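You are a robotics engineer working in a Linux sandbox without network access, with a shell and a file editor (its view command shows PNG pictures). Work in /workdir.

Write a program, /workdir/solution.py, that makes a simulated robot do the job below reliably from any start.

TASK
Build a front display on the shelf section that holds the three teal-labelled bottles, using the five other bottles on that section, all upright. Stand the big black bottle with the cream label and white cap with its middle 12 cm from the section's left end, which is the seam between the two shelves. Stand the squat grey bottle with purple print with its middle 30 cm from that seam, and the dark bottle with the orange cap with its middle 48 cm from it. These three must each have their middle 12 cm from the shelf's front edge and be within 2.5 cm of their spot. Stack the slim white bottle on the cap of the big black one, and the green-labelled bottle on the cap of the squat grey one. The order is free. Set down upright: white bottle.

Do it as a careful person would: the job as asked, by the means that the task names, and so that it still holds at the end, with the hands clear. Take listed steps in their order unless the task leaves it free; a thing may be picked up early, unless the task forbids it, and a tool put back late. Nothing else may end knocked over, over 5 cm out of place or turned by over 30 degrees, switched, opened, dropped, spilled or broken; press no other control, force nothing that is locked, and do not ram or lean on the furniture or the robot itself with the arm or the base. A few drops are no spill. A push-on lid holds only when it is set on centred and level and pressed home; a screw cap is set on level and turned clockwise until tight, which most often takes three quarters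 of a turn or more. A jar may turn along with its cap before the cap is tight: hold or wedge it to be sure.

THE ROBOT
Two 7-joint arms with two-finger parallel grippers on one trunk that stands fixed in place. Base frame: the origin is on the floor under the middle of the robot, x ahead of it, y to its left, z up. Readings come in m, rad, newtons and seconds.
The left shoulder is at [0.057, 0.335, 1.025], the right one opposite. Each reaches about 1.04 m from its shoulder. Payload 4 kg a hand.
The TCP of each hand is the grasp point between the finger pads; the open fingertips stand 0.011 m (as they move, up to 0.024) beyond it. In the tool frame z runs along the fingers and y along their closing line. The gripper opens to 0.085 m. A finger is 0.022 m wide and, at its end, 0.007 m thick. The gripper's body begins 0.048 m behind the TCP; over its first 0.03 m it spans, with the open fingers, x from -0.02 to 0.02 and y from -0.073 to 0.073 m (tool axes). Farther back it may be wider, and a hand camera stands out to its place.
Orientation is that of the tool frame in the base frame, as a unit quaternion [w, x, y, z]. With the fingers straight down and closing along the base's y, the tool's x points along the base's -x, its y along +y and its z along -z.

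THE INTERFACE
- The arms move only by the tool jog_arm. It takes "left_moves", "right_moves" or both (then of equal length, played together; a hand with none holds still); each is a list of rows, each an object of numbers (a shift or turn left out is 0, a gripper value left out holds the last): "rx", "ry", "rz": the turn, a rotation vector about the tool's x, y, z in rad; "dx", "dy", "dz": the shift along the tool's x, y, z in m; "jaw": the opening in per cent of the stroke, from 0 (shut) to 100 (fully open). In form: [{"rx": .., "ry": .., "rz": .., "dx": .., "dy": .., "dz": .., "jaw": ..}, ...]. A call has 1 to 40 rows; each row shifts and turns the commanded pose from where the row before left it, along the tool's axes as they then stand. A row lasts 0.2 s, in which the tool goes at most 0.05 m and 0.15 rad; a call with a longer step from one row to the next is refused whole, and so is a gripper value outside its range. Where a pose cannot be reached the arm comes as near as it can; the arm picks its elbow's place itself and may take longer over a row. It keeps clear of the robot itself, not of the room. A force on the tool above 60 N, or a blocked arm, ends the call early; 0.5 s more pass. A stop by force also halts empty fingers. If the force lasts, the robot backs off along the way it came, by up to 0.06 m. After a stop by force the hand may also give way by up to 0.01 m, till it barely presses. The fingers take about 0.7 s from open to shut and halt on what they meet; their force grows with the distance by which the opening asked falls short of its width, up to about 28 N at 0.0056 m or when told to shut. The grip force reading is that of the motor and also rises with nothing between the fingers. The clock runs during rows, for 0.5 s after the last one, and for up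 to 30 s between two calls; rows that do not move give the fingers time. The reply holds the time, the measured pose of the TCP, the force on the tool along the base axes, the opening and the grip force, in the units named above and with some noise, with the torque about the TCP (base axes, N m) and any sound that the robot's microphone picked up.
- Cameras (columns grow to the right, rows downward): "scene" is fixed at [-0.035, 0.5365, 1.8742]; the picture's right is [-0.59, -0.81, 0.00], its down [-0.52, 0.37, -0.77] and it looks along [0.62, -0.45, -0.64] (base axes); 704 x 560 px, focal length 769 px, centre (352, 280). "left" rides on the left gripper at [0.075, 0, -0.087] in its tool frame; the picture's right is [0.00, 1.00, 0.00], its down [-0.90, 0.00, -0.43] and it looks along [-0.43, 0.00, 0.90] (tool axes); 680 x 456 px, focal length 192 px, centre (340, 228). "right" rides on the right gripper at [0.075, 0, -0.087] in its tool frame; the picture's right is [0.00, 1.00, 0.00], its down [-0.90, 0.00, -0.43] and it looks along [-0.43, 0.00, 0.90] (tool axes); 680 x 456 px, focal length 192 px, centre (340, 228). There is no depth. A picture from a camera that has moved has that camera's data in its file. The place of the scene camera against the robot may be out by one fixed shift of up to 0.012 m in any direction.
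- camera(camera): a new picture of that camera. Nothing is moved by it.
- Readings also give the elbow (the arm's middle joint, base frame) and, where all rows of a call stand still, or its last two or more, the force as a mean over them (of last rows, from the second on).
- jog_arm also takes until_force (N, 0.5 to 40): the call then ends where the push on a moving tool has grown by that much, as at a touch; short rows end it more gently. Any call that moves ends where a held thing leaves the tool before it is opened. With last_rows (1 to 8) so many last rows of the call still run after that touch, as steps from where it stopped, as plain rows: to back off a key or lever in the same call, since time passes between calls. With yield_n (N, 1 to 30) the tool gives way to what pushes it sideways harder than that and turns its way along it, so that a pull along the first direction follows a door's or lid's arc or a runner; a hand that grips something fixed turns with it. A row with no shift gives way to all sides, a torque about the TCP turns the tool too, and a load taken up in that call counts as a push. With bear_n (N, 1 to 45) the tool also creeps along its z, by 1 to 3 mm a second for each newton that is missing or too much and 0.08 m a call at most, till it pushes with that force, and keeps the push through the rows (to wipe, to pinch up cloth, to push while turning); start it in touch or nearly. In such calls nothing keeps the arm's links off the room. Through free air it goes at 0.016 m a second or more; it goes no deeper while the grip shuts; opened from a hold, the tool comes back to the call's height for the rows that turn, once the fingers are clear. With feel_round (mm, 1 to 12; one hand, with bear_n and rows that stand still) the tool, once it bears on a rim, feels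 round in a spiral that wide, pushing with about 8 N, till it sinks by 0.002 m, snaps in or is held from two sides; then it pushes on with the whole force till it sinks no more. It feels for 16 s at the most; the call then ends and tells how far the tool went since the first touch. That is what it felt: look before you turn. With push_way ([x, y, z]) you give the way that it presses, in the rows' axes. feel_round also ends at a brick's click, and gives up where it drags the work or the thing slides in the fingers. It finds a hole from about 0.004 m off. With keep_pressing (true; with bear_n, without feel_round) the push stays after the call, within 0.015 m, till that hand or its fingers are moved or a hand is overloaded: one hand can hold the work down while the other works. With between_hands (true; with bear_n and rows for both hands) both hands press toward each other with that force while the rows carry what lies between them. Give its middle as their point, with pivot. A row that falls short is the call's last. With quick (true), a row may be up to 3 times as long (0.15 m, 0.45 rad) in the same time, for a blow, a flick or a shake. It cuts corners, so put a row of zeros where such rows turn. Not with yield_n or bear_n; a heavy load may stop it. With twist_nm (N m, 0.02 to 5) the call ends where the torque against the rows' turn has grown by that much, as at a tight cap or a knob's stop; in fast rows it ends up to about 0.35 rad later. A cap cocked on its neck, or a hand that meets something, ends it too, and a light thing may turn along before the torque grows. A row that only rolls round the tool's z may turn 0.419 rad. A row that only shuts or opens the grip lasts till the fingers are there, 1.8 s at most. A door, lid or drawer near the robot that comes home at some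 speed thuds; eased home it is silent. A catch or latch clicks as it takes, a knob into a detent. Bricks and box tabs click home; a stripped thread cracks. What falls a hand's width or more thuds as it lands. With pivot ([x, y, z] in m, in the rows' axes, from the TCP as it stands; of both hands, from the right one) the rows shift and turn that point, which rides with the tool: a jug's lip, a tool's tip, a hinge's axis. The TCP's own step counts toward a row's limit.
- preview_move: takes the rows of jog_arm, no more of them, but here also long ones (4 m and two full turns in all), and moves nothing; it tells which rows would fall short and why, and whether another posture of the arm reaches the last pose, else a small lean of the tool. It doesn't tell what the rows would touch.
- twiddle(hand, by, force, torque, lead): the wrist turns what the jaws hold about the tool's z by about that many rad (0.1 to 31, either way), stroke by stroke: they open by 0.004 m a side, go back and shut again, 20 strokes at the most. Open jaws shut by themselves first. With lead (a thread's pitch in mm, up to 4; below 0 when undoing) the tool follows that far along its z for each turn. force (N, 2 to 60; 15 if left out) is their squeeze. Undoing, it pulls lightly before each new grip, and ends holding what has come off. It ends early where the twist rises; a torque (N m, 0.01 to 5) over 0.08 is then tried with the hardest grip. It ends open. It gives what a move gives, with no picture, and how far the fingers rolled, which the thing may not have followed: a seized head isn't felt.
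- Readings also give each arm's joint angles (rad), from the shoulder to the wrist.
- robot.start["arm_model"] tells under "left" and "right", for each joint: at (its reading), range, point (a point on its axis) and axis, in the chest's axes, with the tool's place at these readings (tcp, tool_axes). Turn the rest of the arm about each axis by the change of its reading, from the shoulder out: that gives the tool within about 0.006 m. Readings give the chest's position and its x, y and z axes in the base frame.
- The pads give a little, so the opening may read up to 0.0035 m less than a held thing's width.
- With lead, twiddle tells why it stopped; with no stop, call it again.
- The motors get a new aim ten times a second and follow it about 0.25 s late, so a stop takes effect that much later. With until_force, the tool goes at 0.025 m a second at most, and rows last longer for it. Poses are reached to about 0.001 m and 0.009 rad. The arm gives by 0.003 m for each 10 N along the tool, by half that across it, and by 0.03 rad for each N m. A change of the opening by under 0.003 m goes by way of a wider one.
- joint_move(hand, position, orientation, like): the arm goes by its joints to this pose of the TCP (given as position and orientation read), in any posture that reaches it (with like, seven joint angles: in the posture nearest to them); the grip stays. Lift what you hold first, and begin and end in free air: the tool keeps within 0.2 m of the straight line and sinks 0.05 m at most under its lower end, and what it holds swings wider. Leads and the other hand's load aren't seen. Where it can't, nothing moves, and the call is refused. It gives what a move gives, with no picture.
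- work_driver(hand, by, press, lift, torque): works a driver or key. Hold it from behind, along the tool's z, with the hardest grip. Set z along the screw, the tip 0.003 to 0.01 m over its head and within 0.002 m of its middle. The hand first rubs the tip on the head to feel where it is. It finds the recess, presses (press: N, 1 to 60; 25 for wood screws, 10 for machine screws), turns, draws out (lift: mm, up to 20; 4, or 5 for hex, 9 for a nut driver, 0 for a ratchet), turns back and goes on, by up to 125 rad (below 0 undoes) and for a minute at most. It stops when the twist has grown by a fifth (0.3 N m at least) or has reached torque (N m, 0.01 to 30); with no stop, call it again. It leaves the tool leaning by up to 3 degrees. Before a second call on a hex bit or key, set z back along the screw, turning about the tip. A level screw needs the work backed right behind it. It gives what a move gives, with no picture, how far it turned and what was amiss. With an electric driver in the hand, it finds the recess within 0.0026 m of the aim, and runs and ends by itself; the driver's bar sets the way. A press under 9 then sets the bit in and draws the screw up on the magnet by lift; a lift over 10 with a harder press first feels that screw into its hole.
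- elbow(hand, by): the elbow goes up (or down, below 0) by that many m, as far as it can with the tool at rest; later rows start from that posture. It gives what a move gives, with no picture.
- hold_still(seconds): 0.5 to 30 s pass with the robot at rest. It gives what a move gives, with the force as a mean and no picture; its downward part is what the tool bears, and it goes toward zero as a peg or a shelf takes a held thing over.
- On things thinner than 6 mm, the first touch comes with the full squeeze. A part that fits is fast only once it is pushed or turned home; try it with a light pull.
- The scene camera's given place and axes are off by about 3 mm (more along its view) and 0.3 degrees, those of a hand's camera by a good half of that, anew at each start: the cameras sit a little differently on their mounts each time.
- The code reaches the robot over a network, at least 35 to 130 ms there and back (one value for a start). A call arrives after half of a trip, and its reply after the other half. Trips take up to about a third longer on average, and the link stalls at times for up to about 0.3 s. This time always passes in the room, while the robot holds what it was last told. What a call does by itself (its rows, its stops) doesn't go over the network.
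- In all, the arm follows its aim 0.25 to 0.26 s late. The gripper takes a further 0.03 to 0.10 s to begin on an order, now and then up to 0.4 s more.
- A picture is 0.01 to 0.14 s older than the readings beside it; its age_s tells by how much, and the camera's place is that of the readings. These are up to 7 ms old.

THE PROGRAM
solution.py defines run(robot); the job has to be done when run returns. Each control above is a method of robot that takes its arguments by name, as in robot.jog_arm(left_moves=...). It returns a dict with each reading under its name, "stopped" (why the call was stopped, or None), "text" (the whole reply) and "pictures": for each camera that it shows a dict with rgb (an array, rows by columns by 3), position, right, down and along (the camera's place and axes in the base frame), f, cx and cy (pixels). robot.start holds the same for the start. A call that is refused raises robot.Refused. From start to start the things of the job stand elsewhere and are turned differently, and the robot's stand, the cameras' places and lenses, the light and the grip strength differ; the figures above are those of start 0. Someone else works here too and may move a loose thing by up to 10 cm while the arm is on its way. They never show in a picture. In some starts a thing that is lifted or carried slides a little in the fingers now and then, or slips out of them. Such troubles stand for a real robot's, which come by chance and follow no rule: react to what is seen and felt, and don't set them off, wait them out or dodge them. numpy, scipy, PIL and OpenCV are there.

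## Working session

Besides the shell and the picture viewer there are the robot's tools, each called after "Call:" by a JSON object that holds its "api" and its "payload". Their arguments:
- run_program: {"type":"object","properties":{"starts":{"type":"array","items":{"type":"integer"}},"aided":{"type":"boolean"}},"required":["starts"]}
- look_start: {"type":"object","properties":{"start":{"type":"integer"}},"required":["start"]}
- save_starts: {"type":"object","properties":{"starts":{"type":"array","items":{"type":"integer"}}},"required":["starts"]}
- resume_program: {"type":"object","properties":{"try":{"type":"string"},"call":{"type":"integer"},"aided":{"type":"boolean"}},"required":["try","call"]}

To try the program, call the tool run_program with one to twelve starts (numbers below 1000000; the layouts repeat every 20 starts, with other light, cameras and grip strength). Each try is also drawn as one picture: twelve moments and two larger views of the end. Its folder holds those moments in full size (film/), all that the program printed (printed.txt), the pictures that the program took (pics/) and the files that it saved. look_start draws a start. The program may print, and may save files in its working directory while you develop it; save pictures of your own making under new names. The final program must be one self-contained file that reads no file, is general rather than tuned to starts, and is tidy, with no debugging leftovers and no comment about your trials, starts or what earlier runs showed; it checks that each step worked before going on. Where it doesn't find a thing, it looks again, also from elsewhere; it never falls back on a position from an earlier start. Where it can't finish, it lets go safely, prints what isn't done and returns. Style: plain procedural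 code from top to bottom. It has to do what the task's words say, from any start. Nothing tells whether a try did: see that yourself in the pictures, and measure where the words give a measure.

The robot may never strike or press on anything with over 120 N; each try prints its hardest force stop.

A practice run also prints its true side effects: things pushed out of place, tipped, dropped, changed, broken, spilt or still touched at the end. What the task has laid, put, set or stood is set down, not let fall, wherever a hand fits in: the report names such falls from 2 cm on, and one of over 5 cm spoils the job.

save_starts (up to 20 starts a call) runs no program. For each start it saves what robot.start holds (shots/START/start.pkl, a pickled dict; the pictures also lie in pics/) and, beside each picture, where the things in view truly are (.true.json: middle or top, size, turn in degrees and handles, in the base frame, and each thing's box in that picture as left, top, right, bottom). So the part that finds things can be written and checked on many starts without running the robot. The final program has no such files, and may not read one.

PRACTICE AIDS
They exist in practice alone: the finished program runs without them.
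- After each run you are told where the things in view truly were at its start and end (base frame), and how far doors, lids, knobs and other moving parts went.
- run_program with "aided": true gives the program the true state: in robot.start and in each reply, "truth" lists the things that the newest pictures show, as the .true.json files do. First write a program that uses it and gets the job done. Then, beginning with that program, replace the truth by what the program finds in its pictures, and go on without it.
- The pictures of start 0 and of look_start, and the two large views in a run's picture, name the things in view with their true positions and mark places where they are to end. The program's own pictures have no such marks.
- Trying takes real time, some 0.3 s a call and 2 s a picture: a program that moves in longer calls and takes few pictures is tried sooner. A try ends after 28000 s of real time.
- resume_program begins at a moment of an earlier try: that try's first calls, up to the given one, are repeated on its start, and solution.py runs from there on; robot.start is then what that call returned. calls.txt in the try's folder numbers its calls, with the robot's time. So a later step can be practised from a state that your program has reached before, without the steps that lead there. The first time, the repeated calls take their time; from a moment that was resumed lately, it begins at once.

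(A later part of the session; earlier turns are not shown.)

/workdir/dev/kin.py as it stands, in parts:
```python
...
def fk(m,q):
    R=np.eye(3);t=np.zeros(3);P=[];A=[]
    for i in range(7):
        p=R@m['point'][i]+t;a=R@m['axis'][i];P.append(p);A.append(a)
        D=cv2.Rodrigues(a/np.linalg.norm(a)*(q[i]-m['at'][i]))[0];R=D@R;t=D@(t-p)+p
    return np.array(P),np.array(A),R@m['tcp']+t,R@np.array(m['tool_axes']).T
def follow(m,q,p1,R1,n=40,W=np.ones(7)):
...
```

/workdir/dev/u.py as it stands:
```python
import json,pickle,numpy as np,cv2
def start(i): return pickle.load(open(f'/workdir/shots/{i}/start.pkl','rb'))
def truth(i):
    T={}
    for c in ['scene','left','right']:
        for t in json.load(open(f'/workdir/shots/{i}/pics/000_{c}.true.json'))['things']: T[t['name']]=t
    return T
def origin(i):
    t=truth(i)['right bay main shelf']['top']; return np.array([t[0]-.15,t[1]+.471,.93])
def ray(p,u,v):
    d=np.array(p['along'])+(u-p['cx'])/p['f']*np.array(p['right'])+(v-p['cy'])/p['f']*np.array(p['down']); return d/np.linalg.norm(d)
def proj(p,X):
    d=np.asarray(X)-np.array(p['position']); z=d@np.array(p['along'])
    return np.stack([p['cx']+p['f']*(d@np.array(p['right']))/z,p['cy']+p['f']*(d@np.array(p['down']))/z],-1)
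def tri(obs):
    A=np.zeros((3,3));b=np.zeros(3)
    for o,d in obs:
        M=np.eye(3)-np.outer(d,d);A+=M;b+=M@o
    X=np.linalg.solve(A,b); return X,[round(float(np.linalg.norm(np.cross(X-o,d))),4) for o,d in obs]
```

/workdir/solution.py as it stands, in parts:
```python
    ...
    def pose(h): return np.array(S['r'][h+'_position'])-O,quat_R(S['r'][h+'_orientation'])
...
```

View /workdir/pics/a.png

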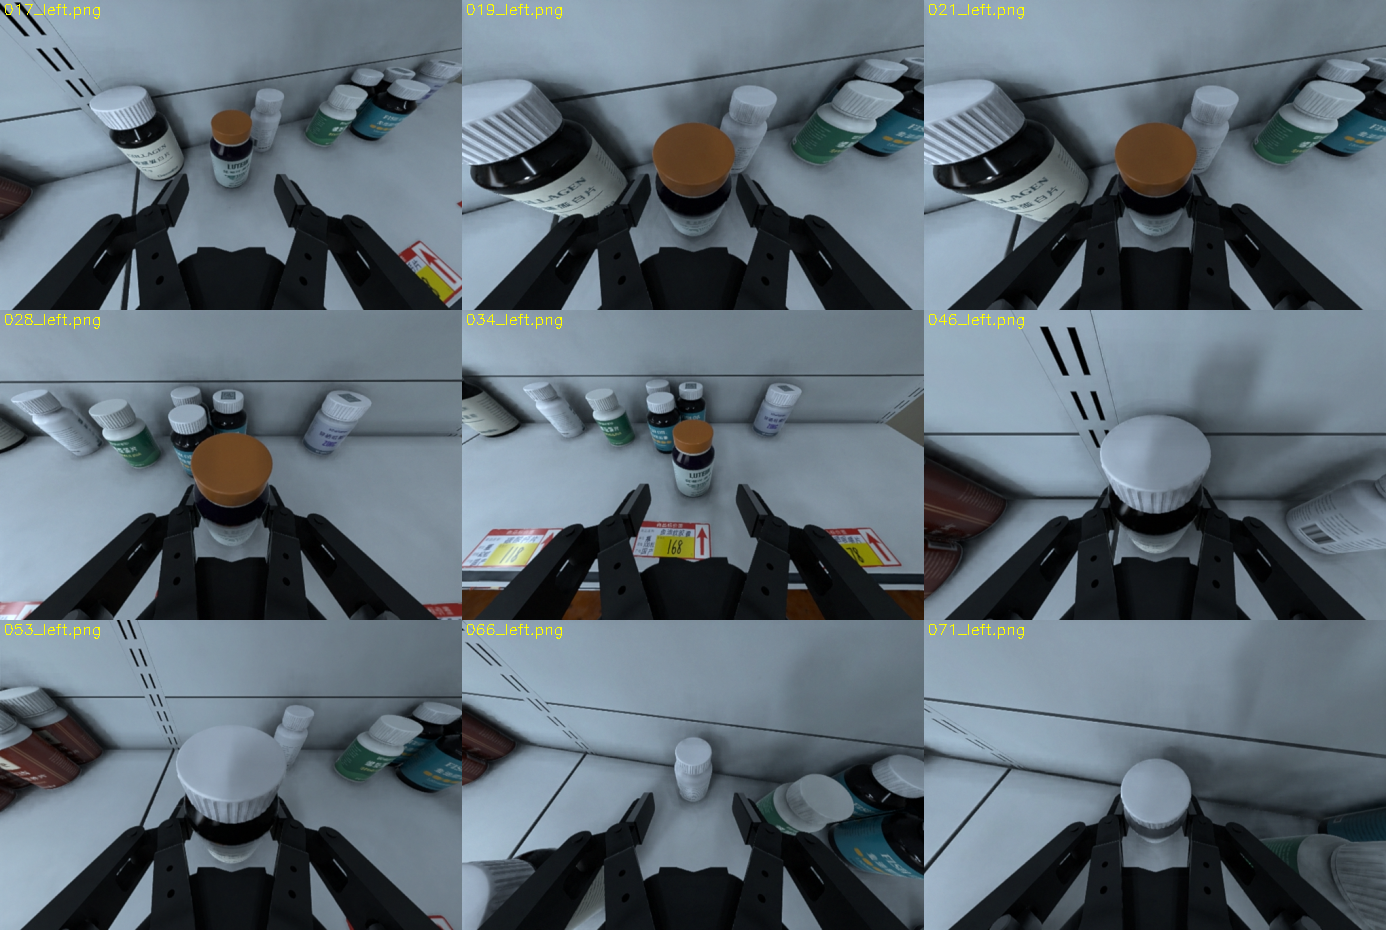

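```bash
mkdir -p /workdir/src; cd /workdir/src; cat > p0_head.py <<'E'
"""Build the front display of bottles on the shelf section with the teal bottles.

The hand cameras find the section and the bottles. Each round then picks the next
move from what is seen, plans it clear of shelf and bottles, makes it and checks it.

Places are given in the shelf frame: its origin is on the deck where the seam meets the
front edge, x runs into the shelf, y to the left and z up. A bottle's place is a pair
(middle of its foot, axis); a tool's pose is a pair (position, rotation matrix).
"""
import itertools

import cv2
import numpy as np
from scipy.interpolate import BSpline
from scipy.optimize import least_squares
from scipy.spatial.transform import Rotation

# The job.
SPOTS = {"black": (0.12, -0.12), "grey": (0.12, -0.30), "orange": (0.12, -0.48)}
STANDS_ON = {"white": "black", "green": "grey"}
MOVABLE = (*SPOTS, *STANDS_ON)
SPOT_TOLERANCE = 0.014
STACK_TOLERANCE = 0.010

# The shelf section.
DEPTH, WIDTH, HEADROOM = 0.30, 0.94, 0.405
SHELF_BOXES = np.array([
    [[0, -WIDTH, -0.035], [DEPTH, 1, 0]],                           # deck
    [[0, -WIDTH, HEADROOM], [DEPTH, 1, HEADROOM + 0.06]],           # shelves above
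    [[DEPTH, -WIDTH, -1], [DEPTH + 0.3, 1, 1]],                     # back wall
    [[0.2, -0.02, HEADROOM - 0.08], [DEPTH, 0.02, HEADROOM]],       # brackets
    [[0.2, -WIDTH, HEADROOM - 0.08], [DEPTH, 0.02 - WIDTH, HEADROOM]],
    [[0.12, 0.13, 0], [DEPTH, 1, 0.12]],                            # goods of the next section
])

KINDS = {
    "orange": dict(radius=0.0255, height=0.101, grip=0.048),
    "teal": dict(radius=0.0275, height=0.094, grip=0.045),
    "black": dict(radius=0.031, height=0.117, grip=0.056),
    "green": dict(radius=0.026, height=0.092, grip=0.044),
    "grey": dict(radius=0.027, height=0.088, grip=0.044),
    "white": dict(radius=0.0225, height=0.095, grip=0.046),
}

# The robot.
HANDS = ("left", "right")
STROKE = 0.085
WRIST_BACK = 0.31
WRIST_REACH = (0.26, 0.715)
APPROACH = 0.07
HOVER = 0.018
UP = np.array([0.0, 0.0, 1.0])
E
cat > p1_geom.py <<'E'


# ---------------------------------------------------------------- geometry

def unit(v):
    return v / np.maximum(np.linalg.norm(v, axis=-1, keepdims=True), 1e-9)


def turn(rotvec):
    rotvec = np.asarray(rotvec, float)
    return Rotation.from_rotvec(rotvec.reshape(-1, 3)).as_matrix().reshape(*rotvec.shape, 3)


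def turn_between(first, second):
    """The rotation vector, in outer axes, from one orientation to another."""
    return Rotation.from_matrix(second @ first.T).as_rotvec()


def kind_of(name):
    return KINDS[name.split()[0]]


def middle_of(name, place):
    return place[0] + place[1] * kind_of(name)["height"] / 2


def is_upright(place):
    return place[1][2] > 0.9


def tool_axes(toward, axis, pitch):
    """Fingers pointing along `toward`, dipped by `pitch` against `axis`, camera on top."""
    pitch = np.asarray(pitch)[..., None]
    z = np.cos(pitch) * toward - np.sin(pitch) * axis
    x = np.sin(pitch) * toward + np.cos(pitch) * axis
    return np.stack([x, np.cross(z, x), z], -1)


def heading(angle):
    return np.stack([np.cos(angle), np.sin(angle), 0 * np.asarray(angle)], -1)


def backed(pose, by):
    return pose[0] - by * pose[1][..., 2], pose[1]


def raised(pose, by):
    return pose[0] + by * UP, pose[1]


def hand_balls(opening):
    """Balls (x, y, z, radius) in the tool frame that cover fingers, cameras and wrist."""
    half = opening / 2
    lead = 0.013 * np.sqrt(max(0, 1 - (opening / 0.087) ** 2)) - 0.002
    balls = [(0, 0, -0.112, 0.04), (0, 0, -0.14, 0.042), (-0.04, 0, -0.11, 0.02),
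             (0.082, 0, -0.103, 0.026), (0.05, 0, -0.157, 0.045), (0, 0, -0.18, 0.047),
             (0, 0, -0.22, 0.047), (0, 0, -0.26, 0.05), (0, 0, -WRIST_BACK, 0.06)]
    for side in (-1, 1):
        for x in (-0.006, 0.006):
            balls += [(x, side * y, z + lead, r) for y, z, r in (
                (half + 0.004, 0.006, 0.006), (half + 0.006, -0.007, 0.007),
                (half + 0.007, -0.02, 0.007), (half + 0.011, -0.034, 0.01),
                (half + 0.019, -0.046, 0.012), (0.7 * half + 0.03, -0.063, 0.014))]
            balls.append((2 * x, side * 0.018, -0.088, 0.02))
        balls += [(0, side * (0.35 * half + 0.038), -0.085, 0.02),
                  (0, side * (0.5 * half + 0.012), -0.062, 0.018)]
    return np.array(balls)


def bottle_balls(name, held):
    """Balls that cover a bottle whose place in the tool frame is `held`."""
    kind = kind_of(name)
    foot, axis = held
    radius, across = kind["radius"], unit(np.cross([0, 1, 0], axis))
    balls = [(*(foot + h * axis), radius) for h in np.linspace(radius, kind["height"] - 0.012, 5)]
    for angle in np.arange(8) * np.pi / 4:
        out = np.cos(angle) * across + np.sin(angle) * np.cross(axis, across)
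        balls.append((*(foot + 0.008 * axis + (radius - 0.007) * out), 0.008))
    return np.array(balls)


def gap_to_bottle(points, name, place):
    kind = kind_of(name)
    offset = points - middle_of(name, place).astype(points.dtype)
    along = offset @ place[1].astype(points.dtype)
    out = np.sqrt(np.abs(np.einsum("...i,...i", offset, offset) - along ** 2)) - kind["radius"]
    end = np.abs(along) - kind["height"] / 2
    return np.where((out > 0) & (end > 0), np.sqrt(out ** 2 + end ** 2), np.maximum(out, end))


def gap_to_shelf(points):
    gap = np.inf
    coordinates = [np.ascontiguousarray(points[..., i]) for i in range(3)]
    for low, high in SHELF_BOXES.tolist():
        out = [np.maximum(a - c, c - b) for a, b, c in zip(low, high, coordinates)]
        outside = np.sqrt(sum(np.maximum(o, 0) ** 2 for o in out))
        gap = np.minimum(gap, outside + np.minimum(np.maximum(np.maximum(*out[:2]), out[2]), 0))
    return gap


def ball_centres(poses, balls):
    positions, rotations = poses
    return (positions[..., None, :] + balls[:, :3] @ np.swapaxes(rotations, -1, -2)).astype(np.float32)


def clearance(poses, balls, bottles):
    """The least gap between the balls and the shelf or bottles, for each pose."""
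    centres = ball_centres(poses, balls)
    gap = gap_to_shelf(centres)
    for name, place in bottles.items():
        gap = np.minimum(gap, gap_to_bottle(centres, name, place))
    return (gap - balls[:, 3]).min(-1)


# ---------------------------------------------------------------- the arm's model

def to_shelf(cell, pose):
    origin, axes = cell["frame"]
    return (pose[0] - origin) @ axes, axes.T @ pose[1]


def to_base(cell, pose):
    origin, axes = cell["frame"]
    return origin + axes @ pose[0], axes @ pose[1]


def arm_chain(cell, hand, angles):
    """The joints' points and axes and the tool's pose at these angles, in the shelf frame."""
    model = cell["arms"][hand]
    shift, rotation = to_shelf(cell, cell["chest"])
    points, axes = np.empty((7, 3)), np.empty((7, 3))
    for i in range(7):
        points[i], axes[i] = rotation @ model["point"][i] + shift, rotation @ model["axis"][i]
        step = cv2.Rodrigues(axes[i] * (angles[i] - model["at"][i]))[0]
        rotation, shift = step @ rotation, step @ (shift - points[i]) + points[i]
    return points, axes, (rotation @ model["tcp"] + shift, rotation @ model["tool_axes"].T)


def reach_margin(cell, hand, poses):
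    shoulder = arm_chain(cell, hand, np.zeros(7))[0][1]
    span = np.linalg.norm(backed(poses, WRIST_BACK)[0] - shoulder, axis=-1)
    return np.minimum(span - WRIST_REACH[0], WRIST_REACH[1] - span)


def arm_gap(points):
    """The least gap between the shelf and the upper arm or forearm."""
    links = np.vstack([np.linspace(points[1], points[3], 10), np.linspace(points[3], points[5], 10)])
    return gap_to_shelf(links).min() - 0.06


def rehearse(cell, hand, angles, path):
    """Follow a path in the model as the controller would.

    Gives the angles at its end, or None if the arm comes too near a limit or the shelf.
    """
    low, high = cell["arms"][hand]["range"].T
    angles = np.array(angles, float)
    for position, rotation in zip(*path):
        for _ in range(3):
            points, axes, tool = arm_chain(cell, hand, angles)
            jacobian = np.vstack([np.cross(axes, tool[0] - points).T, axes.T])
            error = np.r_[position - tool[0], cv2.Rodrigues(rotation @ tool[1].T)[0].ravel()]
            ease = 0.3 * (np.clip(angles, low + 0.5, high - 0.5) - angles)
            square = jacobian @ jacobian.T + 1e-5 * np.eye(6)
            angles += ease + jacobian.T @ np.linalg.solve(square, error - jacobian @ ease)
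        cramped = min((angles - low).min(), (high - angles).min()) < 0.06
        if cramped or np.abs(error).max() > 0.004 or arm_gap(points) < 0.012:
            return None
    return angles
E
cat > p2_motion.py <<'E'


# ---------------------------------------------------------------- moving

def measured_pose(cell, hand):
    w, x, y, z = cell["reading"][hand + "_orientation"]
    position = np.array(cell["reading"][hand + "_position"])
    return to_shelf(cell, (position, Rotation.from_quat([x, y, z, w]).as_matrix()))


def aimed_pose(cell, hand):
    return to_shelf(cell, cell["aim"][hand])


def joint_angles(cell, hand):
    return np.array(cell["reading"][hand + "_joint angles"])


def straight(start, end):
    """The poses on the straight way between two poses."""
    rotvec = turn_between(start[1], end[1])
    count = 2 + int(np.linalg.norm(end[0] - start[0]) / 0.015 + np.linalg.norm(rotvec) / 0.08)
    share = np.linspace(0, 1, count)[:, None]
    return start[0] + share * (end[0] - start[0]), turn(share * rotvec) @ start[1]


def joined(*paths):
    return tuple(np.concatenate(part) for part in zip(*paths))


def rows_along(path, step):
    """Rows that follow a path in steps of at most `step`, with a soft start and stop."""
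    positions, rotations = path
    turns = Rotation.from_matrix(rotations[1:] @ np.swapaxes(rotations[:-1], 1, 2)).as_rotvec()
    shifts = np.diff(positions, axis=0)
    lengths = np.maximum(np.linalg.norm(shifts, axis=1), 0.35 * np.linalg.norm(turns, axis=1)) + 1e-9
    for count in itertools.count(2):
        speed = np.minimum(1, (np.minimum(np.arange(count), np.arange(count)[::-1]) + 0.6) / 4)
        if speed.sum() * step >= lengths.sum():
            break
    marks = np.interp(np.cumsum(speed) / speed.sum() * lengths.sum(),
                      np.r_[0, np.cumsum(lengths)], np.arange(len(positions)))
    rows, position, rotation = [], positions[0], rotations[0]
    for mark in marks:
        i = min(int(mark), len(lengths) - 1)
        ahead = positions[i] + (mark - i) * shifts[i], turn((mark - i) * turns[i]) @ rotations[i]
        values = np.r_[(ahead[0] - position) @ rotation, turn_between(rotation, ahead[1]) @ rotation]
        rows.append(dict(zip(("dx", "dy", "dz", "rx", "ry", "rz"), values.tolist())))
        position, rotation = ahead
    return rows


def follow(cell, hand, path, step=0.035, opening=None, **options):
    """Move the tool along a path. True if it arrived without a stop."""
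    here = aimed_pose(cell, hand)
    rows = rows_along(joined(straight(here, here), path), step) + [{"dz": 0.0}]
    if opening is not None:
        rows[0]["jaw"] = min(100.0, 100 * opening / STROKE)
    for first in range(0, len(rows), 40):
        cell["reading"] = cell["robot"].jog_arm(**{hand + "_moves": rows[first:first + 40]}, **options)
        if cell["reading"]["stopped"]:
            break
    end, now = (path[0][-1], path[1][-1]), measured_pose(cell, hand)
    arrived = (not cell["reading"]["stopped"] and np.linalg.norm(now[0] - end[0]) < 0.006
               and np.linalg.norm(turn_between(now[1], end[1])) < 0.04)
    cell["aim"][hand] = to_base(cell, end if arrived else now)
    return arrived


def move_to(cell, hand, pose, step=0.02, **options):
    return follow(cell, hand, straight(aimed_pose(cell, hand), pose), step, **options)


def set_jaws(cell, hand, opening):
    """Open or shut the fingers and give the opening that they reach."""
    rows = [{"jaw": min(100.0, 100 * opening / STROKE)}, {"dz": 0.0}]
    cell["reading"] = cell["robot"].jog_arm(**{hand + "_moves": rows})
    if cell["reading"]["stopped"]:
        cell["aim"][hand] = to_base(cell, measured_pose(cell, hand))
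    return cell["reading"][hand + "_gripper_width"]
E
cat > p4_plan.py <<'E'


# ---------------------------------------------------------------- planning

PITCHES = np.radians([15, 25, 35, 45, 55])
YAWS = np.radians(np.arange(-90, 91, 6))
ROUTE_SHARE = np.linspace(0, 1, 40)[:, None]
ROUTE_BASIS = BSpline(np.r_[0, 0, 0, np.linspace(0, 1, 5), 1, 1, 1], np.eye(7), 3)(ROUTE_SHARE[:, 0])[:, 1:-1]


def opening_for(name):
    return min(STROKE, 2 * kind_of(name)["radius"] + 0.021)


def grasp_poses(name, place):
    """The tool poses that hold a bottle at a place, by pitch and by direction."""
    foot, axis = place
    toward = heading(YAWS) if is_upright(place) else turn(0.15 * YAWS[:, None] * axis) @ -UP
    rotations = tool_axes(toward, axis, PITCHES[:, None])
    return np.broadcast_to(foot + kind_of(name)["grip"] * axis, rotations.shape[:-1]), rotations


def risk(gap):
    """The cost of passing with so small a gap, counted in moves."""
    return np.where(gap > 0.002, 8 * np.exp(-np.maximum(gap, 0) / 0.005), np.inf)


def grasp_costs(cell, name, place, others, memo):
    """The cost of each of grasp_poses among the other bottles, by hand, pitch and direction."""
    key = (name, place[0].tobytes(), place[1].tobytes())
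    if key not in memo:
        poses, balls = grasp_poses(name, place), hand_balls(opening_for(name))
        swept = [backed(poses, by) for by in (0, APPROACH / 2, APPROACH)]
        centres = np.concatenate([ball_centres(pose, balls) for pose in swept], -2)
        radii = np.tile(balls[:, 3], len(swept))
        wrist = backed(poses, WRIST_BACK)[0]
        under_lip = np.clip(wrist[..., 0] + wrist[..., 2] - HEADROOM + 0.16, 0, 0.1)
        cost = (0.3 * risk((gap_to_shelf(centres) - radii).min(-1)) + 10 * under_lip
                + 0.1 * YAWS ** 2 + 0.5 * (PITCHES[:, None] - 0.45) ** 2)
        reach = [np.min([reach_margin(cell, hand, pose) for pose in swept], 0) for hand in HANDS]
        memo[key] = centres, radii, cost + 0.05 * risk(np.array(reach) / 5 + 0.002)
    centres, radii, cost = memo[key]
    for other, at in others.items():
        pair = (key, other, at[0].tobytes(), at[1].tobytes())
        if pair not in memo:
            memo[pair] = risk((gap_to_bottle(centres, other, at) - radii).min(-1))
        cost = cost + memo[pair]
    return cost


def without(bottles, *names):
    return {name: place for name, place in bottles.items() if name not in names}


def room_at(name, place, others):
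    """The sideways gap that a bottle would have at a place on the deck."""
    kind = kind_of(name)
    centres = place[0] + np.linspace(0.02, kind["height"] - 0.02, 3)[:, None] * place[1]
    return min([gap_to_bottle(centres, *other).min() for other in others.items()] + [1]) - kind["radius"]


def rests_on(bottles, top, base, within):
    if top not in bottles or base not in bottles or not (is_upright(bottles[top]) and is_upright(bottles[base])):
        return False
    offset = bottles[top][0] - bottles[base][0]
    return offset[2] > 0.05 and np.linalg.norm(offset[:2]) < within


def goal_of(bottles, name):
    if name in SPOTS:
        return np.array([*SPOTS[name], 0.0]), UP
    base = STANDS_ON[name]
    return bottles[base][0] + kind_of(base)["height"] * UP, UP


def is_done(bottles, name):
    if name in STANDS_ON:
        return is_done(bottles, STANDS_ON[name]) and rests_on(bottles, name, STANDS_ON[name], STACK_TOLERANCE)
    return (name in bottles and is_upright(bottles[name])
            and np.linalg.norm(bottles[name][0] - goal_of(bottles, name)[0]) < SPOT_TOLERANCE)


def move_cost(cell, bottles, name, target, memo):
    others = without(bottles, name)
    if any(rests_on(bottles, top, name, 0.04) for top in STANDS_ON):
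        return np.inf
    if target[0][2] < 0.05 and room_at(name, target, others) < 0.008:
        return np.inf
    pick, put = (grasp_costs(cell, name, place, others, memo).min(-1) for place in (bottles[name], target))
    return 1 + (pick + put).min() + 0.5 * np.linalg.norm(target[0] - bottles[name][0])


def waiting_places(cell, bottles, name, memo):
    """Places where a bottle can wait, out of the way and easy to take up again."""
    display = {base: goal_of(bottles, base) for base in SPOTS}
    display.update({top: goal_of(display, top) for top in STANDS_ON})
    later = {**without(bottles, *MOVABLE), **{key + " placed": at for key, at in without(display, name).items()}}
    grid = [(np.array([x, -y, 0]), UP) for x in (0.10, 0.15, 0.20) for y in np.arange(0.06, WIDTH - 0.05, 0.05)]
    grid = [place for place in grid if room_at(name, place, later) > 0.025]
    chosen = []
    for others in (later, {**later, **without(bottles, name)}):
        costs = [grasp_costs(cell, name, place, others, memo).min() + risk(room_at(name, place, others) - 0.01)
                 + np.linalg.norm(place[0] - bottles[name][0]) for place in grid]
        chosen.append(int(np.argmin(costs)))
    return [grid[i] for i in set(chosen)]


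def cheapest_rest(cell, bottles, waits, memo):
    """Every next move as (cost of the whole job if it is taken, bottle, target), cheapest first."""
    moves = []
    for name in MOVABLE:
        if name not in bottles or is_done(bottles, name):
            continue
        targets = list(waits.get(name, ()))
        if name in SPOTS or is_done(bottles, STANDS_ON[name]):
            targets.append(goal_of(bottles, name))
        for target in targets:
            cost = move_cost(cell, bottles, name, target, memo)
            if np.isfinite(cost):
                after = {**bottles, name: target}
                key = b"".join(part.tobytes() for place in after.values() for part in place)
                if key not in memo:
                    undone = sum(not is_done(after, other) for other in MOVABLE)
                    rest = cheapest_rest(cell, after, without(waits, name), memo)
                    memo[key] = min([30 * undone] + [move[0] for move in rest])
                moves.append((cost + memo[key], name, target))
    return sorted(moves, key=lambda move: move[0])


def next_moves(cell):
    """The moves worth making next, best first; a bottle is set aside where that makes room."""
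    bottles, memo = cell["bottles"], {}
    undone = [name for name in MOVABLE if not is_done(bottles, name)]
    moves = cheapest_rest(cell, bottles, {}, memo)
    if not moves or moves[0][0] > 1.1 * len(undone) + 1:
        waits = {name: waiting_places(cell, bottles, name, memo) for name in undone if name in bottles}
        memo = {key: value for key, value in memo.items() if isinstance(key, tuple)}
        moves = cheapest_rest(cell, bottles, waits, memo)
    return [move for move in moves if move[0] < 30 * len(undone)]


def route(cell, hand, start, end, balls, bottles, elbow, loaded=False):
    """A smooth path between two poses that keeps clear; a load stays low over the deck.

    The path is the straight one bent by a spline of shifts and turns about the vertical,
    which is found by repeated sampling. Gives None if no clear path is found.
    """
    line = start[0] + ROUTE_SHARE * (end[0] - start[0])
    swing = turn(ROUTE_SHARE * turn_between(start[1], end[1])) @ start[1]
    gaps = clearance((line, swing), balls, bottles)
    if not loaded and gaps.min() > min(0.03, gaps[0] - 0.001, gaps[-1] - 0.001) \
            and reach_margin(cell, hand, (line, swing)).min() > 0:
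        return line, swing
    rng = np.random.default_rng(0)
    scale = np.array([0.06, 0.04, 0.06, 0.25])
    bends = scale * (rng.normal(size=(240, 1, 4)) + 0.5 * rng.normal(size=(240, 5, 4)))
    bends[0] = 0
    for _ in range(26):
        bend = ROUTE_BASIS @ bends
        paths = line + bend[..., :3], turn(bend[..., 3:] * UP) @ swing
        wrist = backed(paths, WRIST_BACK)[0]
        forearm = wrist[..., None, :] + unit(elbow - wrist)[..., None, :] * np.array([[0.05], [0.1], [0.16]])
        gaps = clearance(paths, balls, bottles)
        margins = np.minimum(gap_to_shelf(forearm).min(-1) - 0.07, reach_margin(cell, hand, paths))
        steps = np.linalg.norm(np.diff(paths[0], axis=1), axis=-1) + 0.05 * np.abs(np.diff(bend[..., 3]))
        toll = 1 + 60 * np.maximum(0, 1 - gaps / 0.022) ** 2 + 60 * np.maximum(0, 1 - margins / 0.015) ** 2
        if loaded:
            toll += 60 * np.maximum(0, paths[0][..., 2] - line[:, 2].min())
            toll += 600 * np.maximum(0, 0.05 - paths[0][..., 0])
        costs = (toll[:, 1:] * (steps + 0.003)).sum(1) + 20 * (steps ** 2).sum(1)
        order = np.argsort(costs + 100 * np.maximum(0, 0.006 - gaps.min(1)))
        elite = bends[order[:12]]
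        mixed = np.tensordot(rng.normal(size=(72, 12)), elite - elite.mean(0), 1) / 3
        noise = rng.normal(size=mixed.shape) * (0.4 * elite.std(0) + 0.03 * scale)
        bends = np.concatenate([elite[:4], elite[:4].mean(0) + mixed + noise])
    best = gaps[order[0]]
    if best.min() < min(0.006, best[0] - 0.001, best[-1] - 0.001):
        return None
    return paths[0][order[0]], paths[1][order[0]]
E
cd ../dev; cat > lib.py <<'E'
import glob,sys,time
from u import *
import types
def load():
    m=types.ModuleType('sol')
    exec(compile(''.join(open(f).read() for f in sorted(glob.glob('/workdir/src/p*.py'))),'sol','exec'),m.__dict__); return m
S=load()
np.set_printoptions(precision=3,suppress=True,linewidth=200)
NAMES={'collagen bottle':'black','zinc bottle':'grey','lutein bottle':'orange','calcium bottle':'white','spirulina bottle':'green'}
TEAL={'teal %d'%i:(np.array([*p,0.]),S.UP) for i,p in enumerate([(.211,-.43),(.267,-.416),(.254,-.475)])}
def mkcell(i):
    s=start(i);O=origin(i)
    c=dict(reading=s,frame=(O,np.eye(3)),arms={h:{k:np.array(v) for k,v in s['arm_model'][h].items()} for h in S.HANDS},chest=(np.array(s['chest position']),np.array(s['chest axes']).T))
    c['bottles']={**{NAMES[n]:(np.array([*(np.array(t['centre'])-O)[:2],0]),S.UP) for n,t in truth(i).items() if n in NAMES},**TEAL}
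    return c
E
cat > t3.py <<'E'
from lib import *
for i in [0,1,2,9,11]:
    c=mkcell(i);print('start',i)
    while True:
        t=time.time();m=S.next_moves(c)
        if not m: break
        cost,n,tg=m[0];B=c['bottles'];o=S.without(B,n)
        a,b=(S.grasp_costs(c,n,p,o,{}) for p in (B[n],tg));tot=a.min(-1)+b.min(-1);h,p=np.unravel_index(tot.argmin(),tot.shape)
        print('  %.2f'%cost,n,tg[0],S.HANDS[h],np.degrees([S.PITCHES[p],S.YAWS[a[h,p].argmin()],S.YAWS[b[h,p].argmin()]]),'%.2f %.2f'%(a[h,p].min(),b[h,p].min()),'t %.1f'%(time.time()-t))
        B[n]=tg
E
python3 t3.py
```

```text
start 0
  10.18 orange [ 0.12 -0.48  0.  ] left [ 25. -18.   0.] 0.08 0.01 t 1.0
  8.92 black [ 0.12 -0.12  0.  ] left [25.  0. 12.] 0.03 0.01 t 0.7
  7.79 white [ 0.12  -0.12   0.117] left [35. 12.  0.] 0.52 0.04 t 0.5
  6.13 grey [ 0.12 -0.3   0.  ] right [25.  0.  0.] 0.03 0.01 t 0.3
  4.90 green [ 0.12  -0.3    0.088] left [ 25. -84.   0.] 3.81 0.02 t 0.2
start 1
  12.70 grey [ 0.2  -0.66  0.  ] right [ 25.   0. -12.] 0.03 0.02 t 0.9
  7.85 orange [ 0.12 -0.48  0.  ] left [25.  0.  0.] 0.02 0.01 t 0.8
  6.69 green [ 0.1  -0.61  0.  ] left [ 25. -18.  -6.] 0.15 0.01 t 0.6
  5.37 black [ 0.12 -0.12  0.  ] left [25.  0. 24.] 0.01 0.03 t 0.0
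  4.26 white [ 0.12  -0.12   0.117] left [35.  0.  0.] 0.53 0.04 t 0.0
  2.57 grey [ 0.12 -0.3   0.  ] right [25. 60.  0.] 0.19 0.01 t 0.0
  1.19 green [ 0.12  -0.3    0.088] left [25. -6.  6.] 0.01 0.02 t 0.0
start 2
  13.37 orange [ 0.12 -0.48  0.  ] left [ 25. -36.   6.] 0.05 0.01 t 0.8
  12.15 grey [ 0.12 -0.3   0.  ] right [25.  0.  0.] 0.04 0.01 t 0.6
  10.92 white [ 0.2  -0.61  0.  ] left [ 15. -66.   6.] 2.65 0.12 t 0.5
  6.98 black [ 0.12 -0.12  0.  ] left [ 35.   0. -30.] 0.05 0.06 t 0.4
  5.79 green [ 0.12  -0.3    0.088] left [ 25. -84.  18.] 3.36 0.04 t 0.3
  1.32 white [ 0.12  -0.12   0.117] left [ 25.   6. -24.] 0.01 0.05 t 0.0
start 9
  39.41 orange [ 0.12 -0.48  0.  ] left [25.  6. -6.] 0.01 0.02 t 0.8
  38.21 white [ 0.15 -0.61  0.  ] left [ 15. -66. -18.] 3.02 0.36 t 0.6
  6.43 black [ 0.12 -0.12  0.  ] left [25.  0.  0.] 0.03 0.00 t 0.6
  5.31 white [ 0.12  -0.12   0.117] right [25.  6. 12.] 0.01 0.04 t 0.4
  31.22 grey [ 0.12 -0.3   0.  ] right [25.  0.  0.] 0.03 0.01 t 0.3
start 11
  36.57 orange [ 0.12 -0.48  0.  ] left [25. 18.  0.] 0.04 0.01 t 0.9
  35.35 white [ 0.15 -0.61  0.  ] left [ 25. -24.  -6.] 0.45 0.06 t 0.6
  6.45 black [ 0.12 -0.12  0.  ] left [25.  0.  0.] 0.01 0.00 t 0.6
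  5.37 white [ 0.12  -0.12   0.117] left [25. -6.  0.] 0.06 0.02 t 0.4
  31.24 grey [ 0.12 -0.3   0.  ] right [25.  0. 12.] 0.03 0.02 t 0.3
```

```bash
cd /workdir/src; python3 - <<'E'
s=open('p4_plan.py').read()
a=s.index('def move_cost'); b=s.index('def route')
s=s[:a]+'''def open_jobs(bottles):
    """The bottles that are not yet in the display and can be brought there."""
    return [name for name in MOVABLE
            if name in bottles and STANDS_ON.get(name, name) in bottles and not is_done(bottles, name)]


def moves_from(cell, bottles, memo):
    """The moves that can be made next, to a goal or to a waiting place: (cost, bottle, target)."""
    for name in open_jobs(bottles):
        others = without(bottles, name)
        pick = grasp_costs(cell, name, bottles[name], others, memo).min(-1)
        if np.isinf(pick.min()) or any(rests_on(bottles, top, name, 0.04) for top in STANDS_ON):
            continue
        has_goal = name in SPOTS or is_done(bottles, STANDS_ON[name])
        for target in [goal_of(bottles, name)] * has_goal + WAITING_PLACES:
            put = grasp_costs(cell, name, target, others, memo).min(-1)
            cost = 1 + (pick + put).min() + 0.5 * np.linalg.norm(target[0] - bottles[name][0])
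            if np.isfinite(cost) and has_room(name, target, others):
                yield cost, name, target


def cost_to_go(cell, bottles, memo):
    """A low estimate of the cost of the moves that remain."""
    jobs, total = open_jobs(bottles), 0
    for name in jobs:
        key = (name, bottles[name][0].tobytes(), *jobs)
        if key not in memo:
            base = STANDS_ON.get(name, name)
            goal = goal_of(bottles, base)
            sure = without({**without(bottles, *jobs), base: goal}, name)
            pick = grasp_costs(cell, name, bottles[name], sure, memo).min()
            memo[key] = 1 + min(pick, 1.4) + 0.5 * np.linalg.norm(goal[0] - bottles[name][0])
        total += memo[key]
    return total


def next_move(cell, barred, memo):
    """The first move of the best order found for the rest of the job, or None."""
    tick = itertools.count()
    queue, seen, best = [(0, next(tick), 0, cell["bottles"], None)], set(), None
    while queue and len(seen) < 120:
        _, _, spent, bottles, first = heapq.heappop(queue)
        key = b"".join(place[0].tobytes() for place in bottles.values())
        if key in seen:
            continue
        seen.add(key)
        if not open_jobs(bottles):
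            return first
        for cost, name, target in moves_from(cell, bottles, memo):
            if first or (name, target[0].tobytes()) not in barred:
                after, start = {**bottles, name: target}, first or (name, target)
                estimate = spent + cost + (1.2 + len(seen) // 40) * cost_to_go(cell, after, memo)
                heapq.heappush(queue, (estimate, next(tick), spent + cost, after, start))
                rank = len(open_jobs(after)), spent + cost
                if rank[0] < len(open_jobs(cell["bottles"])) and (best is None or rank < best[0]):
                    best = rank, start
    return best and best[1]


'''+s[b:]
a=s.index('def room_at'); b=s.index('def rests_on')
s=s[:a]+'''def has_room(name, place, others):
    """Whether a bottle can be put at a place without meeting another one."""
    if place[0][2] > 0.05:
        return True
    kind = kind_of(name)
    centres = place[0] + np.array([[0.02], [kind["height"] - 0.02]]) * place[1]
    return all(np.abs(at[0] - place[0]).max() > 0.17 or gap_to_bottle(centres, other, at).min() > kind["radius"] + 0.008
               for other, at in others.items())


'''+s[b:]
s=s.replace("(1.2 + len(seen) // 40)","1.6")
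s=s.replace("ROUTE_SHARE = np","WAITING_PLACES = [(np.array([x, -y, 0]), UP) for x in (0.09, 0.14, 0.20) for y in np.arange(0.03, 0.85, 0.06)]\nROUTE_SHARE = np",1)
s=s.replace("np.where(gap > 0.002, 8 * np.exp(-np.maximum(gap, 0) / 0.005), np.inf)","np.where(gap > -0.001, 4 * np.exp(-np.maximum(gap, -0.001) / 0.005), np.inf)")
s=s.replace('''    return np.broadcast_to(foot + kind_of(name)["grip"] * axis, rotations.shape[:-1]), rotations''','''    positions = foot + kind_of(name)["grip"] * axis - PAD_LEAD * rotations[..., 2]
    return positions, rotations''')
s=s.replace("+ 0.021)","+ 0.018)")
open('p4_plan.py','w').write(s)
s=open('p0_head.py').read()
s=s.replace("import itertools","import heapq\nimport itertools").replace("APPROACH = 0.07","PAD_LEAD = 0.005\nAPPROACH = 0.07")
open('p0_head.py','w').write(s)
E
cd ../dev; sed -i 's/m=S.next_moves(c)/m=S.next_move(c,(),{})/; s/cost,n,tg=m\[0\]/cost=0;n,tg=m/; s/\[0,1,2,9,11\]/range(20)/' t3.py; python3 - <<'E'
s=open('t3.py').read()
a=s.index("        print('  %.2f'"); b=s.index("        B[n]=tg")
s=s[:a]+"        print(n[:3]+('' if S.is_done({**B,n:tg},n) else str(tg[0][:2])),S.HANDS[h][0],*np.degrees([S.PITCHES[p],S.YAWS[a[h,p].argmin()]]).round().astype(int),'%.1f'%(a[h,p].min()+b[h,p].min()),'t%.0f |'%(time.time()-t),end=' ')\n"+s[b:]
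s=s.replace("print('start',i)","print();print(i,end=' ')")
open('t3.py','w').write(s)
E
python3 t3.py
```

```text
0 Traceback (most recent call last):
  File "/workdir/dev/t3.py", line 5, in <module>
    t=time.time();m=S.next_move(c,(),{})
                    ~~~~~~~~~~~^^^^^^^^^
  File "sol", line 439, in next_move
  File "sol", line 405, in moves_from
TypeError: can't multiply sequence by non-int of type 'numpy.bool'
```

```bash
cd /workdir/dev; sed -i 's/for target in \[goal_of(bottles, name)\] \* has_goal + WAITING_PLACES/for target in ([goal_of(bottles, name)] if has_goal else []) + WAITING_PLACES/' ../src/p4_plan.py; python3 t3.py
```

```text
0 gre[ 0.09 -0.39] l 25 -18 0.0 t1 | ora l 25 -18 0.1 t1 | bla l 25 0 0.0 t1 | whi l 25 18 0.1 t0 | gre r 25 0 0.1 t0 | gre l 25 12 0.1 t0 | 
1 gre[ 0.09 -0.39] l 25 -6 0.3 t1 | bla l 25 0 0.0 t1 | ora l 25 24 0.2 t1 | whi l 35 0 0.2 t0 | gre r 25 0 0.1 t0 | gre l 25 12 0.1 t0 | 
2 ora l 25 -30 0.0 t1 | bla l 25 0 0.1 t1 | gre r 25 0 0.0 t1 | whi l 35 -72 2.4 t0 | gre l 25 -84 2.2 t0 | 
3 gre[ 0.09 -0.39] r 25 -12 0.2 t1 | ora l 25 18 0.1 t1 | bla l 25 0 0.1 t1 | whi l 25 6 0.0 t0 | gre r 25 0 0.1 t0 | gre r 25 6 0.1 t0 | 
4 gre[ 0.09 -0.39] l 25 -18 0.1 t1 | ora r 25 18 0.1 t1 | bla l 25 0 0.0 t1 | whi l 35 0 0.2 t0 | gre r 25 0 0.1 t0 | gre l 25 12 0.1 t0 | 
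5 gre[ 0.09 -0.39] l 25 -18 0.1 t1 | ora l 25 12 0.1 t1 | bla l 25 0 0.0 t1 | whi l 35 0 0.2 t0 | gre r 25 0 0.1 t0 | gre l 25 12 0.1 t0 | 
6 gre[ 0.09 -0.39] l 25 -12 0.2 t1 | ora r 25 18 0.1 t1 | bla l 25 0 0.0 t1 | whi l 25 0 0.0 t0 | gre r 25 0 0.1 t0 | gre l 25 6 0.1 t0 | 
7 gre[ 0.09 -0.39] l 25 -12 0.3 t1 | ora r 25 12 0.1 t1 | bla l 25 0 0.0 t1 | whi l 25 0 0.0 t0 | gre r 25 0 0.1 t0 | gre l 25 6 0.1 t0 | 
8 gre[ 0.09 -0.39] l 25 -12 0.2 t1 | ora l 25 -24 0.1 t1 | bla l 25 0 0.0 t1 | whi l 25 12 0.0 t0 | gre l 25 0 0.1 t0 | gre r 25 12 0.1 t0 | 
9 ora l 25 0 0.0 t2 | bla l 25 0 0.0 t1 | gre[ 0.09 -0.39] l 15 -6 2.5 t1 | whi l 25 0 0.0 t0 | gre r 25 0 0.1 t0 | gre l 25 6 0.1 t0 | 
10 gre[ 0.09 -0.39] l 25 -18 0.1 t1 | ora r 25 12 0.1 t1 | bla l 25 0 0.0 t1 | whi l 25 12 0.1 t0 | gre r 25 0 0.1 t0 | gre l 25 6 0.1 t0 | 
11 gre[ 0.09 -0.39] l 25 -12 0.1 t1 | ora l 25 12 0.1 t1 | bla l 25 0 0.0 t1 | whi l 25 6 0.0 t1 | gre r 15 0 0.4 t0 | gre l 25 12 0.1 t0 | 
12 gre[ 0.09 -0.39] r 25 -18 0.1 t1 | ora l 35 -18 0.1 t1 | bla l 35 0 0.1 t1 | whi r 25 18 0.0 t1 | gre r 25 -6 0.1 t0 | gre l 25 12 0.1 t0 | 
13 ora l 25 0 0.0 t1 | bla l 25 0 0.0 t1 | gre[ 0.09 -0.39] l 15 -12 1.2 t1 | whi l 25 0 0.0 t1 | gre r 25 0 0.1 t0 | gre l 25 6 0.1 t0 | 
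14 gre[ 0.09 -0.39] l 25 -12 0.4 t1 | ora r 25 6 0.1 t1 | bla l 25 0 0.0 t1 | whi l 25 6 0.0 t1 | gre r 25 0 0.1 t0 | gre l 25 12 0.1 t0 | 
15 gre[ 0.09 -0.39] l 25 -12 0.1 t1 | ora l 25 0 0.1 t1 | bla l 25 0 0.0 t1 | whi l 35 0 0.2 t1 | gre r 25 0 0.1 t0 | gre l 25 12 0.1 t0 | 
16 gre[ 0.09 -0.39] l 25 -12 0.2 t1 | bla l 25 -6 0.0 t1 | whi r 35 24 0.4 t1 | ora r 25 54 0.4 t1 | gre r 25 0 0.1 t0 | gre l 25 6 0.1 t0 | 
17 gre[ 0.09 -0.39] l 25 -18 0.1 t1 | ora r 25 12 0.2 t1 | bla l 25 0 0.0 t1 | whi l 25 12 0.1 t1 | gre r 25 0 0.1 t0 | gre l 25 6 0.1 t0 | 
18 gre[ 0.09 -0.39] l 25 -12 0.2 t1 | ora r 25 12 0.1 t1 | bla l 25 0 0.0 t1 | whi l 25 6 0.0 t1 | gre r 25 0 0.1 t0 | gre l 25 6 0.1 t0 | 
19 gre[ 0.09 -0.39] l 25 -24 0.0 t1 | ora r 25 0 0.1 t1 | bla l 25 0 0.0 t1 | whi l 25 12 0.3 t1 | gre r 25 0 0.1 t0 | gre l 25 12 0.1 t0 | 
```

```bash
cd /workdir/src; python3 - <<'E'
s=open('p4_plan.py').read()
s=s.replace('''def rests_on(''','''def low_ways(name, place, others):
    """A map, in 5 mm cells, of where a bottle can be carried without lifting it over another."""
    radius = kind_of(name)["radius"]
    gap = np.min([gap_to_bottle(DECK_CELLS, *other) for other in others.items()], 0) - radius
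    distance = np.linalg.norm(DECK_CELLS[..., :2] - place[0][:2], axis=-1)
    free = (gap > 0.012) & (DECK_CELLS[..., 0] > 0.04) & (DECK_CELLS[..., 0] < DEPTH - radius)
    regions = cv2.connectedComponents((free | (distance < 0.015)).astype(np.uint8))[1]
    return regions == regions.flat[distance.argmin()]


def rests_on(''',1)
s=s.replace('''        for target in ([goal''','''        low = low_ways(name, bottles[name], others)
        for target in ([goal''')
s=s.replace('''                yield cost, name, target''','''                over = target[0][2] < 0.05 and not low[round(target[0][0] / 0.005), round(-target[0][1] / 0.005)]
                yield cost + 1.5 * over, name, target''')
s=s.replace("ROUTE_SHARE = np","DECK_CELLS = np.moveaxis(np.mgrid[0:DEPTH:0.005, 0:-WIDTH:-0.005, 0.03:1][..., 0], 0, -1).astype(np.float32)\nROUTE_SHARE = np",1)
open('p4_plan.py','w').write(s)
E
cd ../dev; sed -i 's/n\[:3\]/n[:4]/; s/^        B\[n\]=tg/        JOBS.append((i,n,dict(B),tg,h,p,a[h,p].argmin(),b[h,p].argmin()));B[n]=tg/; s/^from lib import \*/from lib import *\nJOBS=[]/' t3.py; echo "pickle.dump(JOBS,open('jobs.pkl','wb'))" >> t3.py; python3 t3.py
```

```text
0 gree[ 0.09 -0.21] l 25 -18 0.1 t1 | oran l 25 -30 0.1 t1 | blac l 25 0 0.1 t1 | whit l 35 24 0.3 t1 | grey r 25 0 0.1 t0 | gree r 25 12 0.1 t0 | 
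1 gree[ 0.09 -0.15] r 25 -6 0.3 t2 | oran l 25 36 0.2 t1 | grey r 25 0 0.0 t1 | whit[ 0.09 -0.03] l 35 0 0.3 t1 | gree r 25 6 0.0 t1 | blac l 35 -24 0.3 t0 | whit l 25 -30 0.1 t0 | 
2 oran l 25 -30 0.0 t1 | blac l 25 0 0.1 t1 | grey r 25 0 0.0 t1 | whit l 35 -72 2.4 t0 | gree l 25 -84 2.2 t0 | 
3 gree[ 0.09 -0.21] r 25 -12 0.2 t1 | oran l 25 -30 0.1 t1 | blac l 25 0 0.1 t1 | whit l 35 12 0.1 t1 | grey r 25 0 0.1 t0 | gree r 25 12 0.1 t0 | 
4 gree[ 0.09 -0.21] l 25 -18 0.1 t2 | oran l 25 -24 0.1 t1 | blac l 25 0 0.1 t1 | whit l 35 12 0.5 t1 | grey r 25 0 0.1 t0 | gree r 25 12 0.1 t0 | 
5 gree[ 0.09 -0.21] l 25 -18 0.1 t2 | oran l 25 -24 0.1 t1 | blac l 25 0 0.1 t1 | whit l 35 12 0.5 t1 | grey r 25 0 0.1 t0 | gree r 25 12 0.1 t0 | 
6 gree[ 0.09 -0.21] l 25 -12 0.2 t1 | oran l 25 -30 0.1 t1 | blac l 25 0 0.1 t1 | whit l 35 12 0.2 t1 | grey r 25 0 0.1 t0 | gree r 25 12 0.1 t0 | 
7 gree[ 0.09 -0.21] l 25 -12 0.3 t1 | oran l 25 -42 0.1 t1 | blac l 25 0 0.1 t1 | whit l 35 12 0.2 t1 | grey r 25 0 0.1 t0 | gree r 25 12 0.1 t0 | 
8 gree[ 0.09 -0.21] l 25 -12 0.2 t2 | oran l 25 -36 0.1 t1 | blac l 25 0 0.1 t1 | whit l 25 42 0.1 t1 | grey r 25 0 0.1 t0 | gree r 25 12 0.2 t0 | 
9 oran l 25 0 0.0 t2 | blac l 25 0 0.0 t2 | gree[ 0.09 -0.21] l 25 -6 2.5 t1 | whit r 25 30 0.1 t0 | grey r 25 0 0.1 t0 | gree r 25 12 0.1 t0 | 
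10 gree[ 0.09 -0.21] l 25 -18 0.1 t1 | oran l 25 -30 0.1 t1 | blac l 25 0 0.1 t1 | whit l 35 18 0.2 t1 | grey r 25 0 0.1 t0 | gree r 25 12 0.1 t0 | 
11 gree[ 0.09 -0.21] l 25 -12 0.1 t1 | oran l 25 -24 0.3 t1 | blac l 25 0 0.1 t1 | whit l 35 12 0.2 t1 | grey r 25 0 0.1 t0 | gree l 25 12 0.1 t0 | 
12 gree[ 0.09 -0.21] r 25 -18 0.1 t1 | oran l 25 -30 0.1 t1 | blac l 35 0 0.1 t1 | whit r 25 42 0.3 t1 | grey l 25 -6 0.1 t0 | gree r 25 12 0.1 t0 | 
13 oran l 25 0 0.0 t1 | blac l 25 0 0.0 t1 | gree[ 0.09 -0.21] l 15 -12 1.2 t1 | whit l 35 6 0.1 t0 | grey r 25 0 0.1 t0 | gree r 25 12 0.1 t0 | 
14 gree[ 0.09 -0.21] r 25 -12 0.4 t1 | oran l 25 -48 0.3 t1 | blac l 25 0 0.1 t1 | whit l 35 24 0.1 t1 | grey r 25 0 0.1 t0 | gree r 25 12 0.1 t0 | 
15 gree[ 0.09 -0.15] r 25 -12 0.1 t2 | oran l 25 48 0.3 t1 | grey r 25 0 0.0 t1 | whit[ 0.09 -0.03] l 35 0 0.3 t1 | gree r 25 6 0.0 t0 | blac l 35 18 0.4 t0 | whit l 25 -30 0.1 t0 | 
16 gree[ 0.09 -0.21] l 25 -12 0.2 t1 | oran l 35 -30 0.3 t1 | blac l 25 0 0.1 t1 | whit r 25 36 0.1 t0 | grey r 25 0 0.1 t0 | gree r 25 12 0.1 t0 | 
17 gree[ 0.09 -0.21] l 25 -18 0.1 t1 | oran l 25 -24 0.2 t1 | blac l 25 0 0.1 t1 | whit l 35 18 0.3 t0 | grey r 25 0 0.1 t0 | gree r 25 12 0.1 t0 | 
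18 gree[ 0.09 -0.21] l 25 -12 0.2 t1 | oran l 25 -30 0.1 t1 | blac l 25 0 0.1 t1 | whit r 25 36 0.2 t0 | grey r 25 0 0.1 t0 | gree r 25 12 0.1 t0 | 
19 gree[ 0.09 -0.21] r 25 -18 0.0 t1 | oran l 25 -30 0.1 t1 | blac l 25 0 0.1 t1 | whit l 35 18 0.7 t0 | grey r 25 0 0.1 t0 | gree r 25 12 0.1 t0 | 
```

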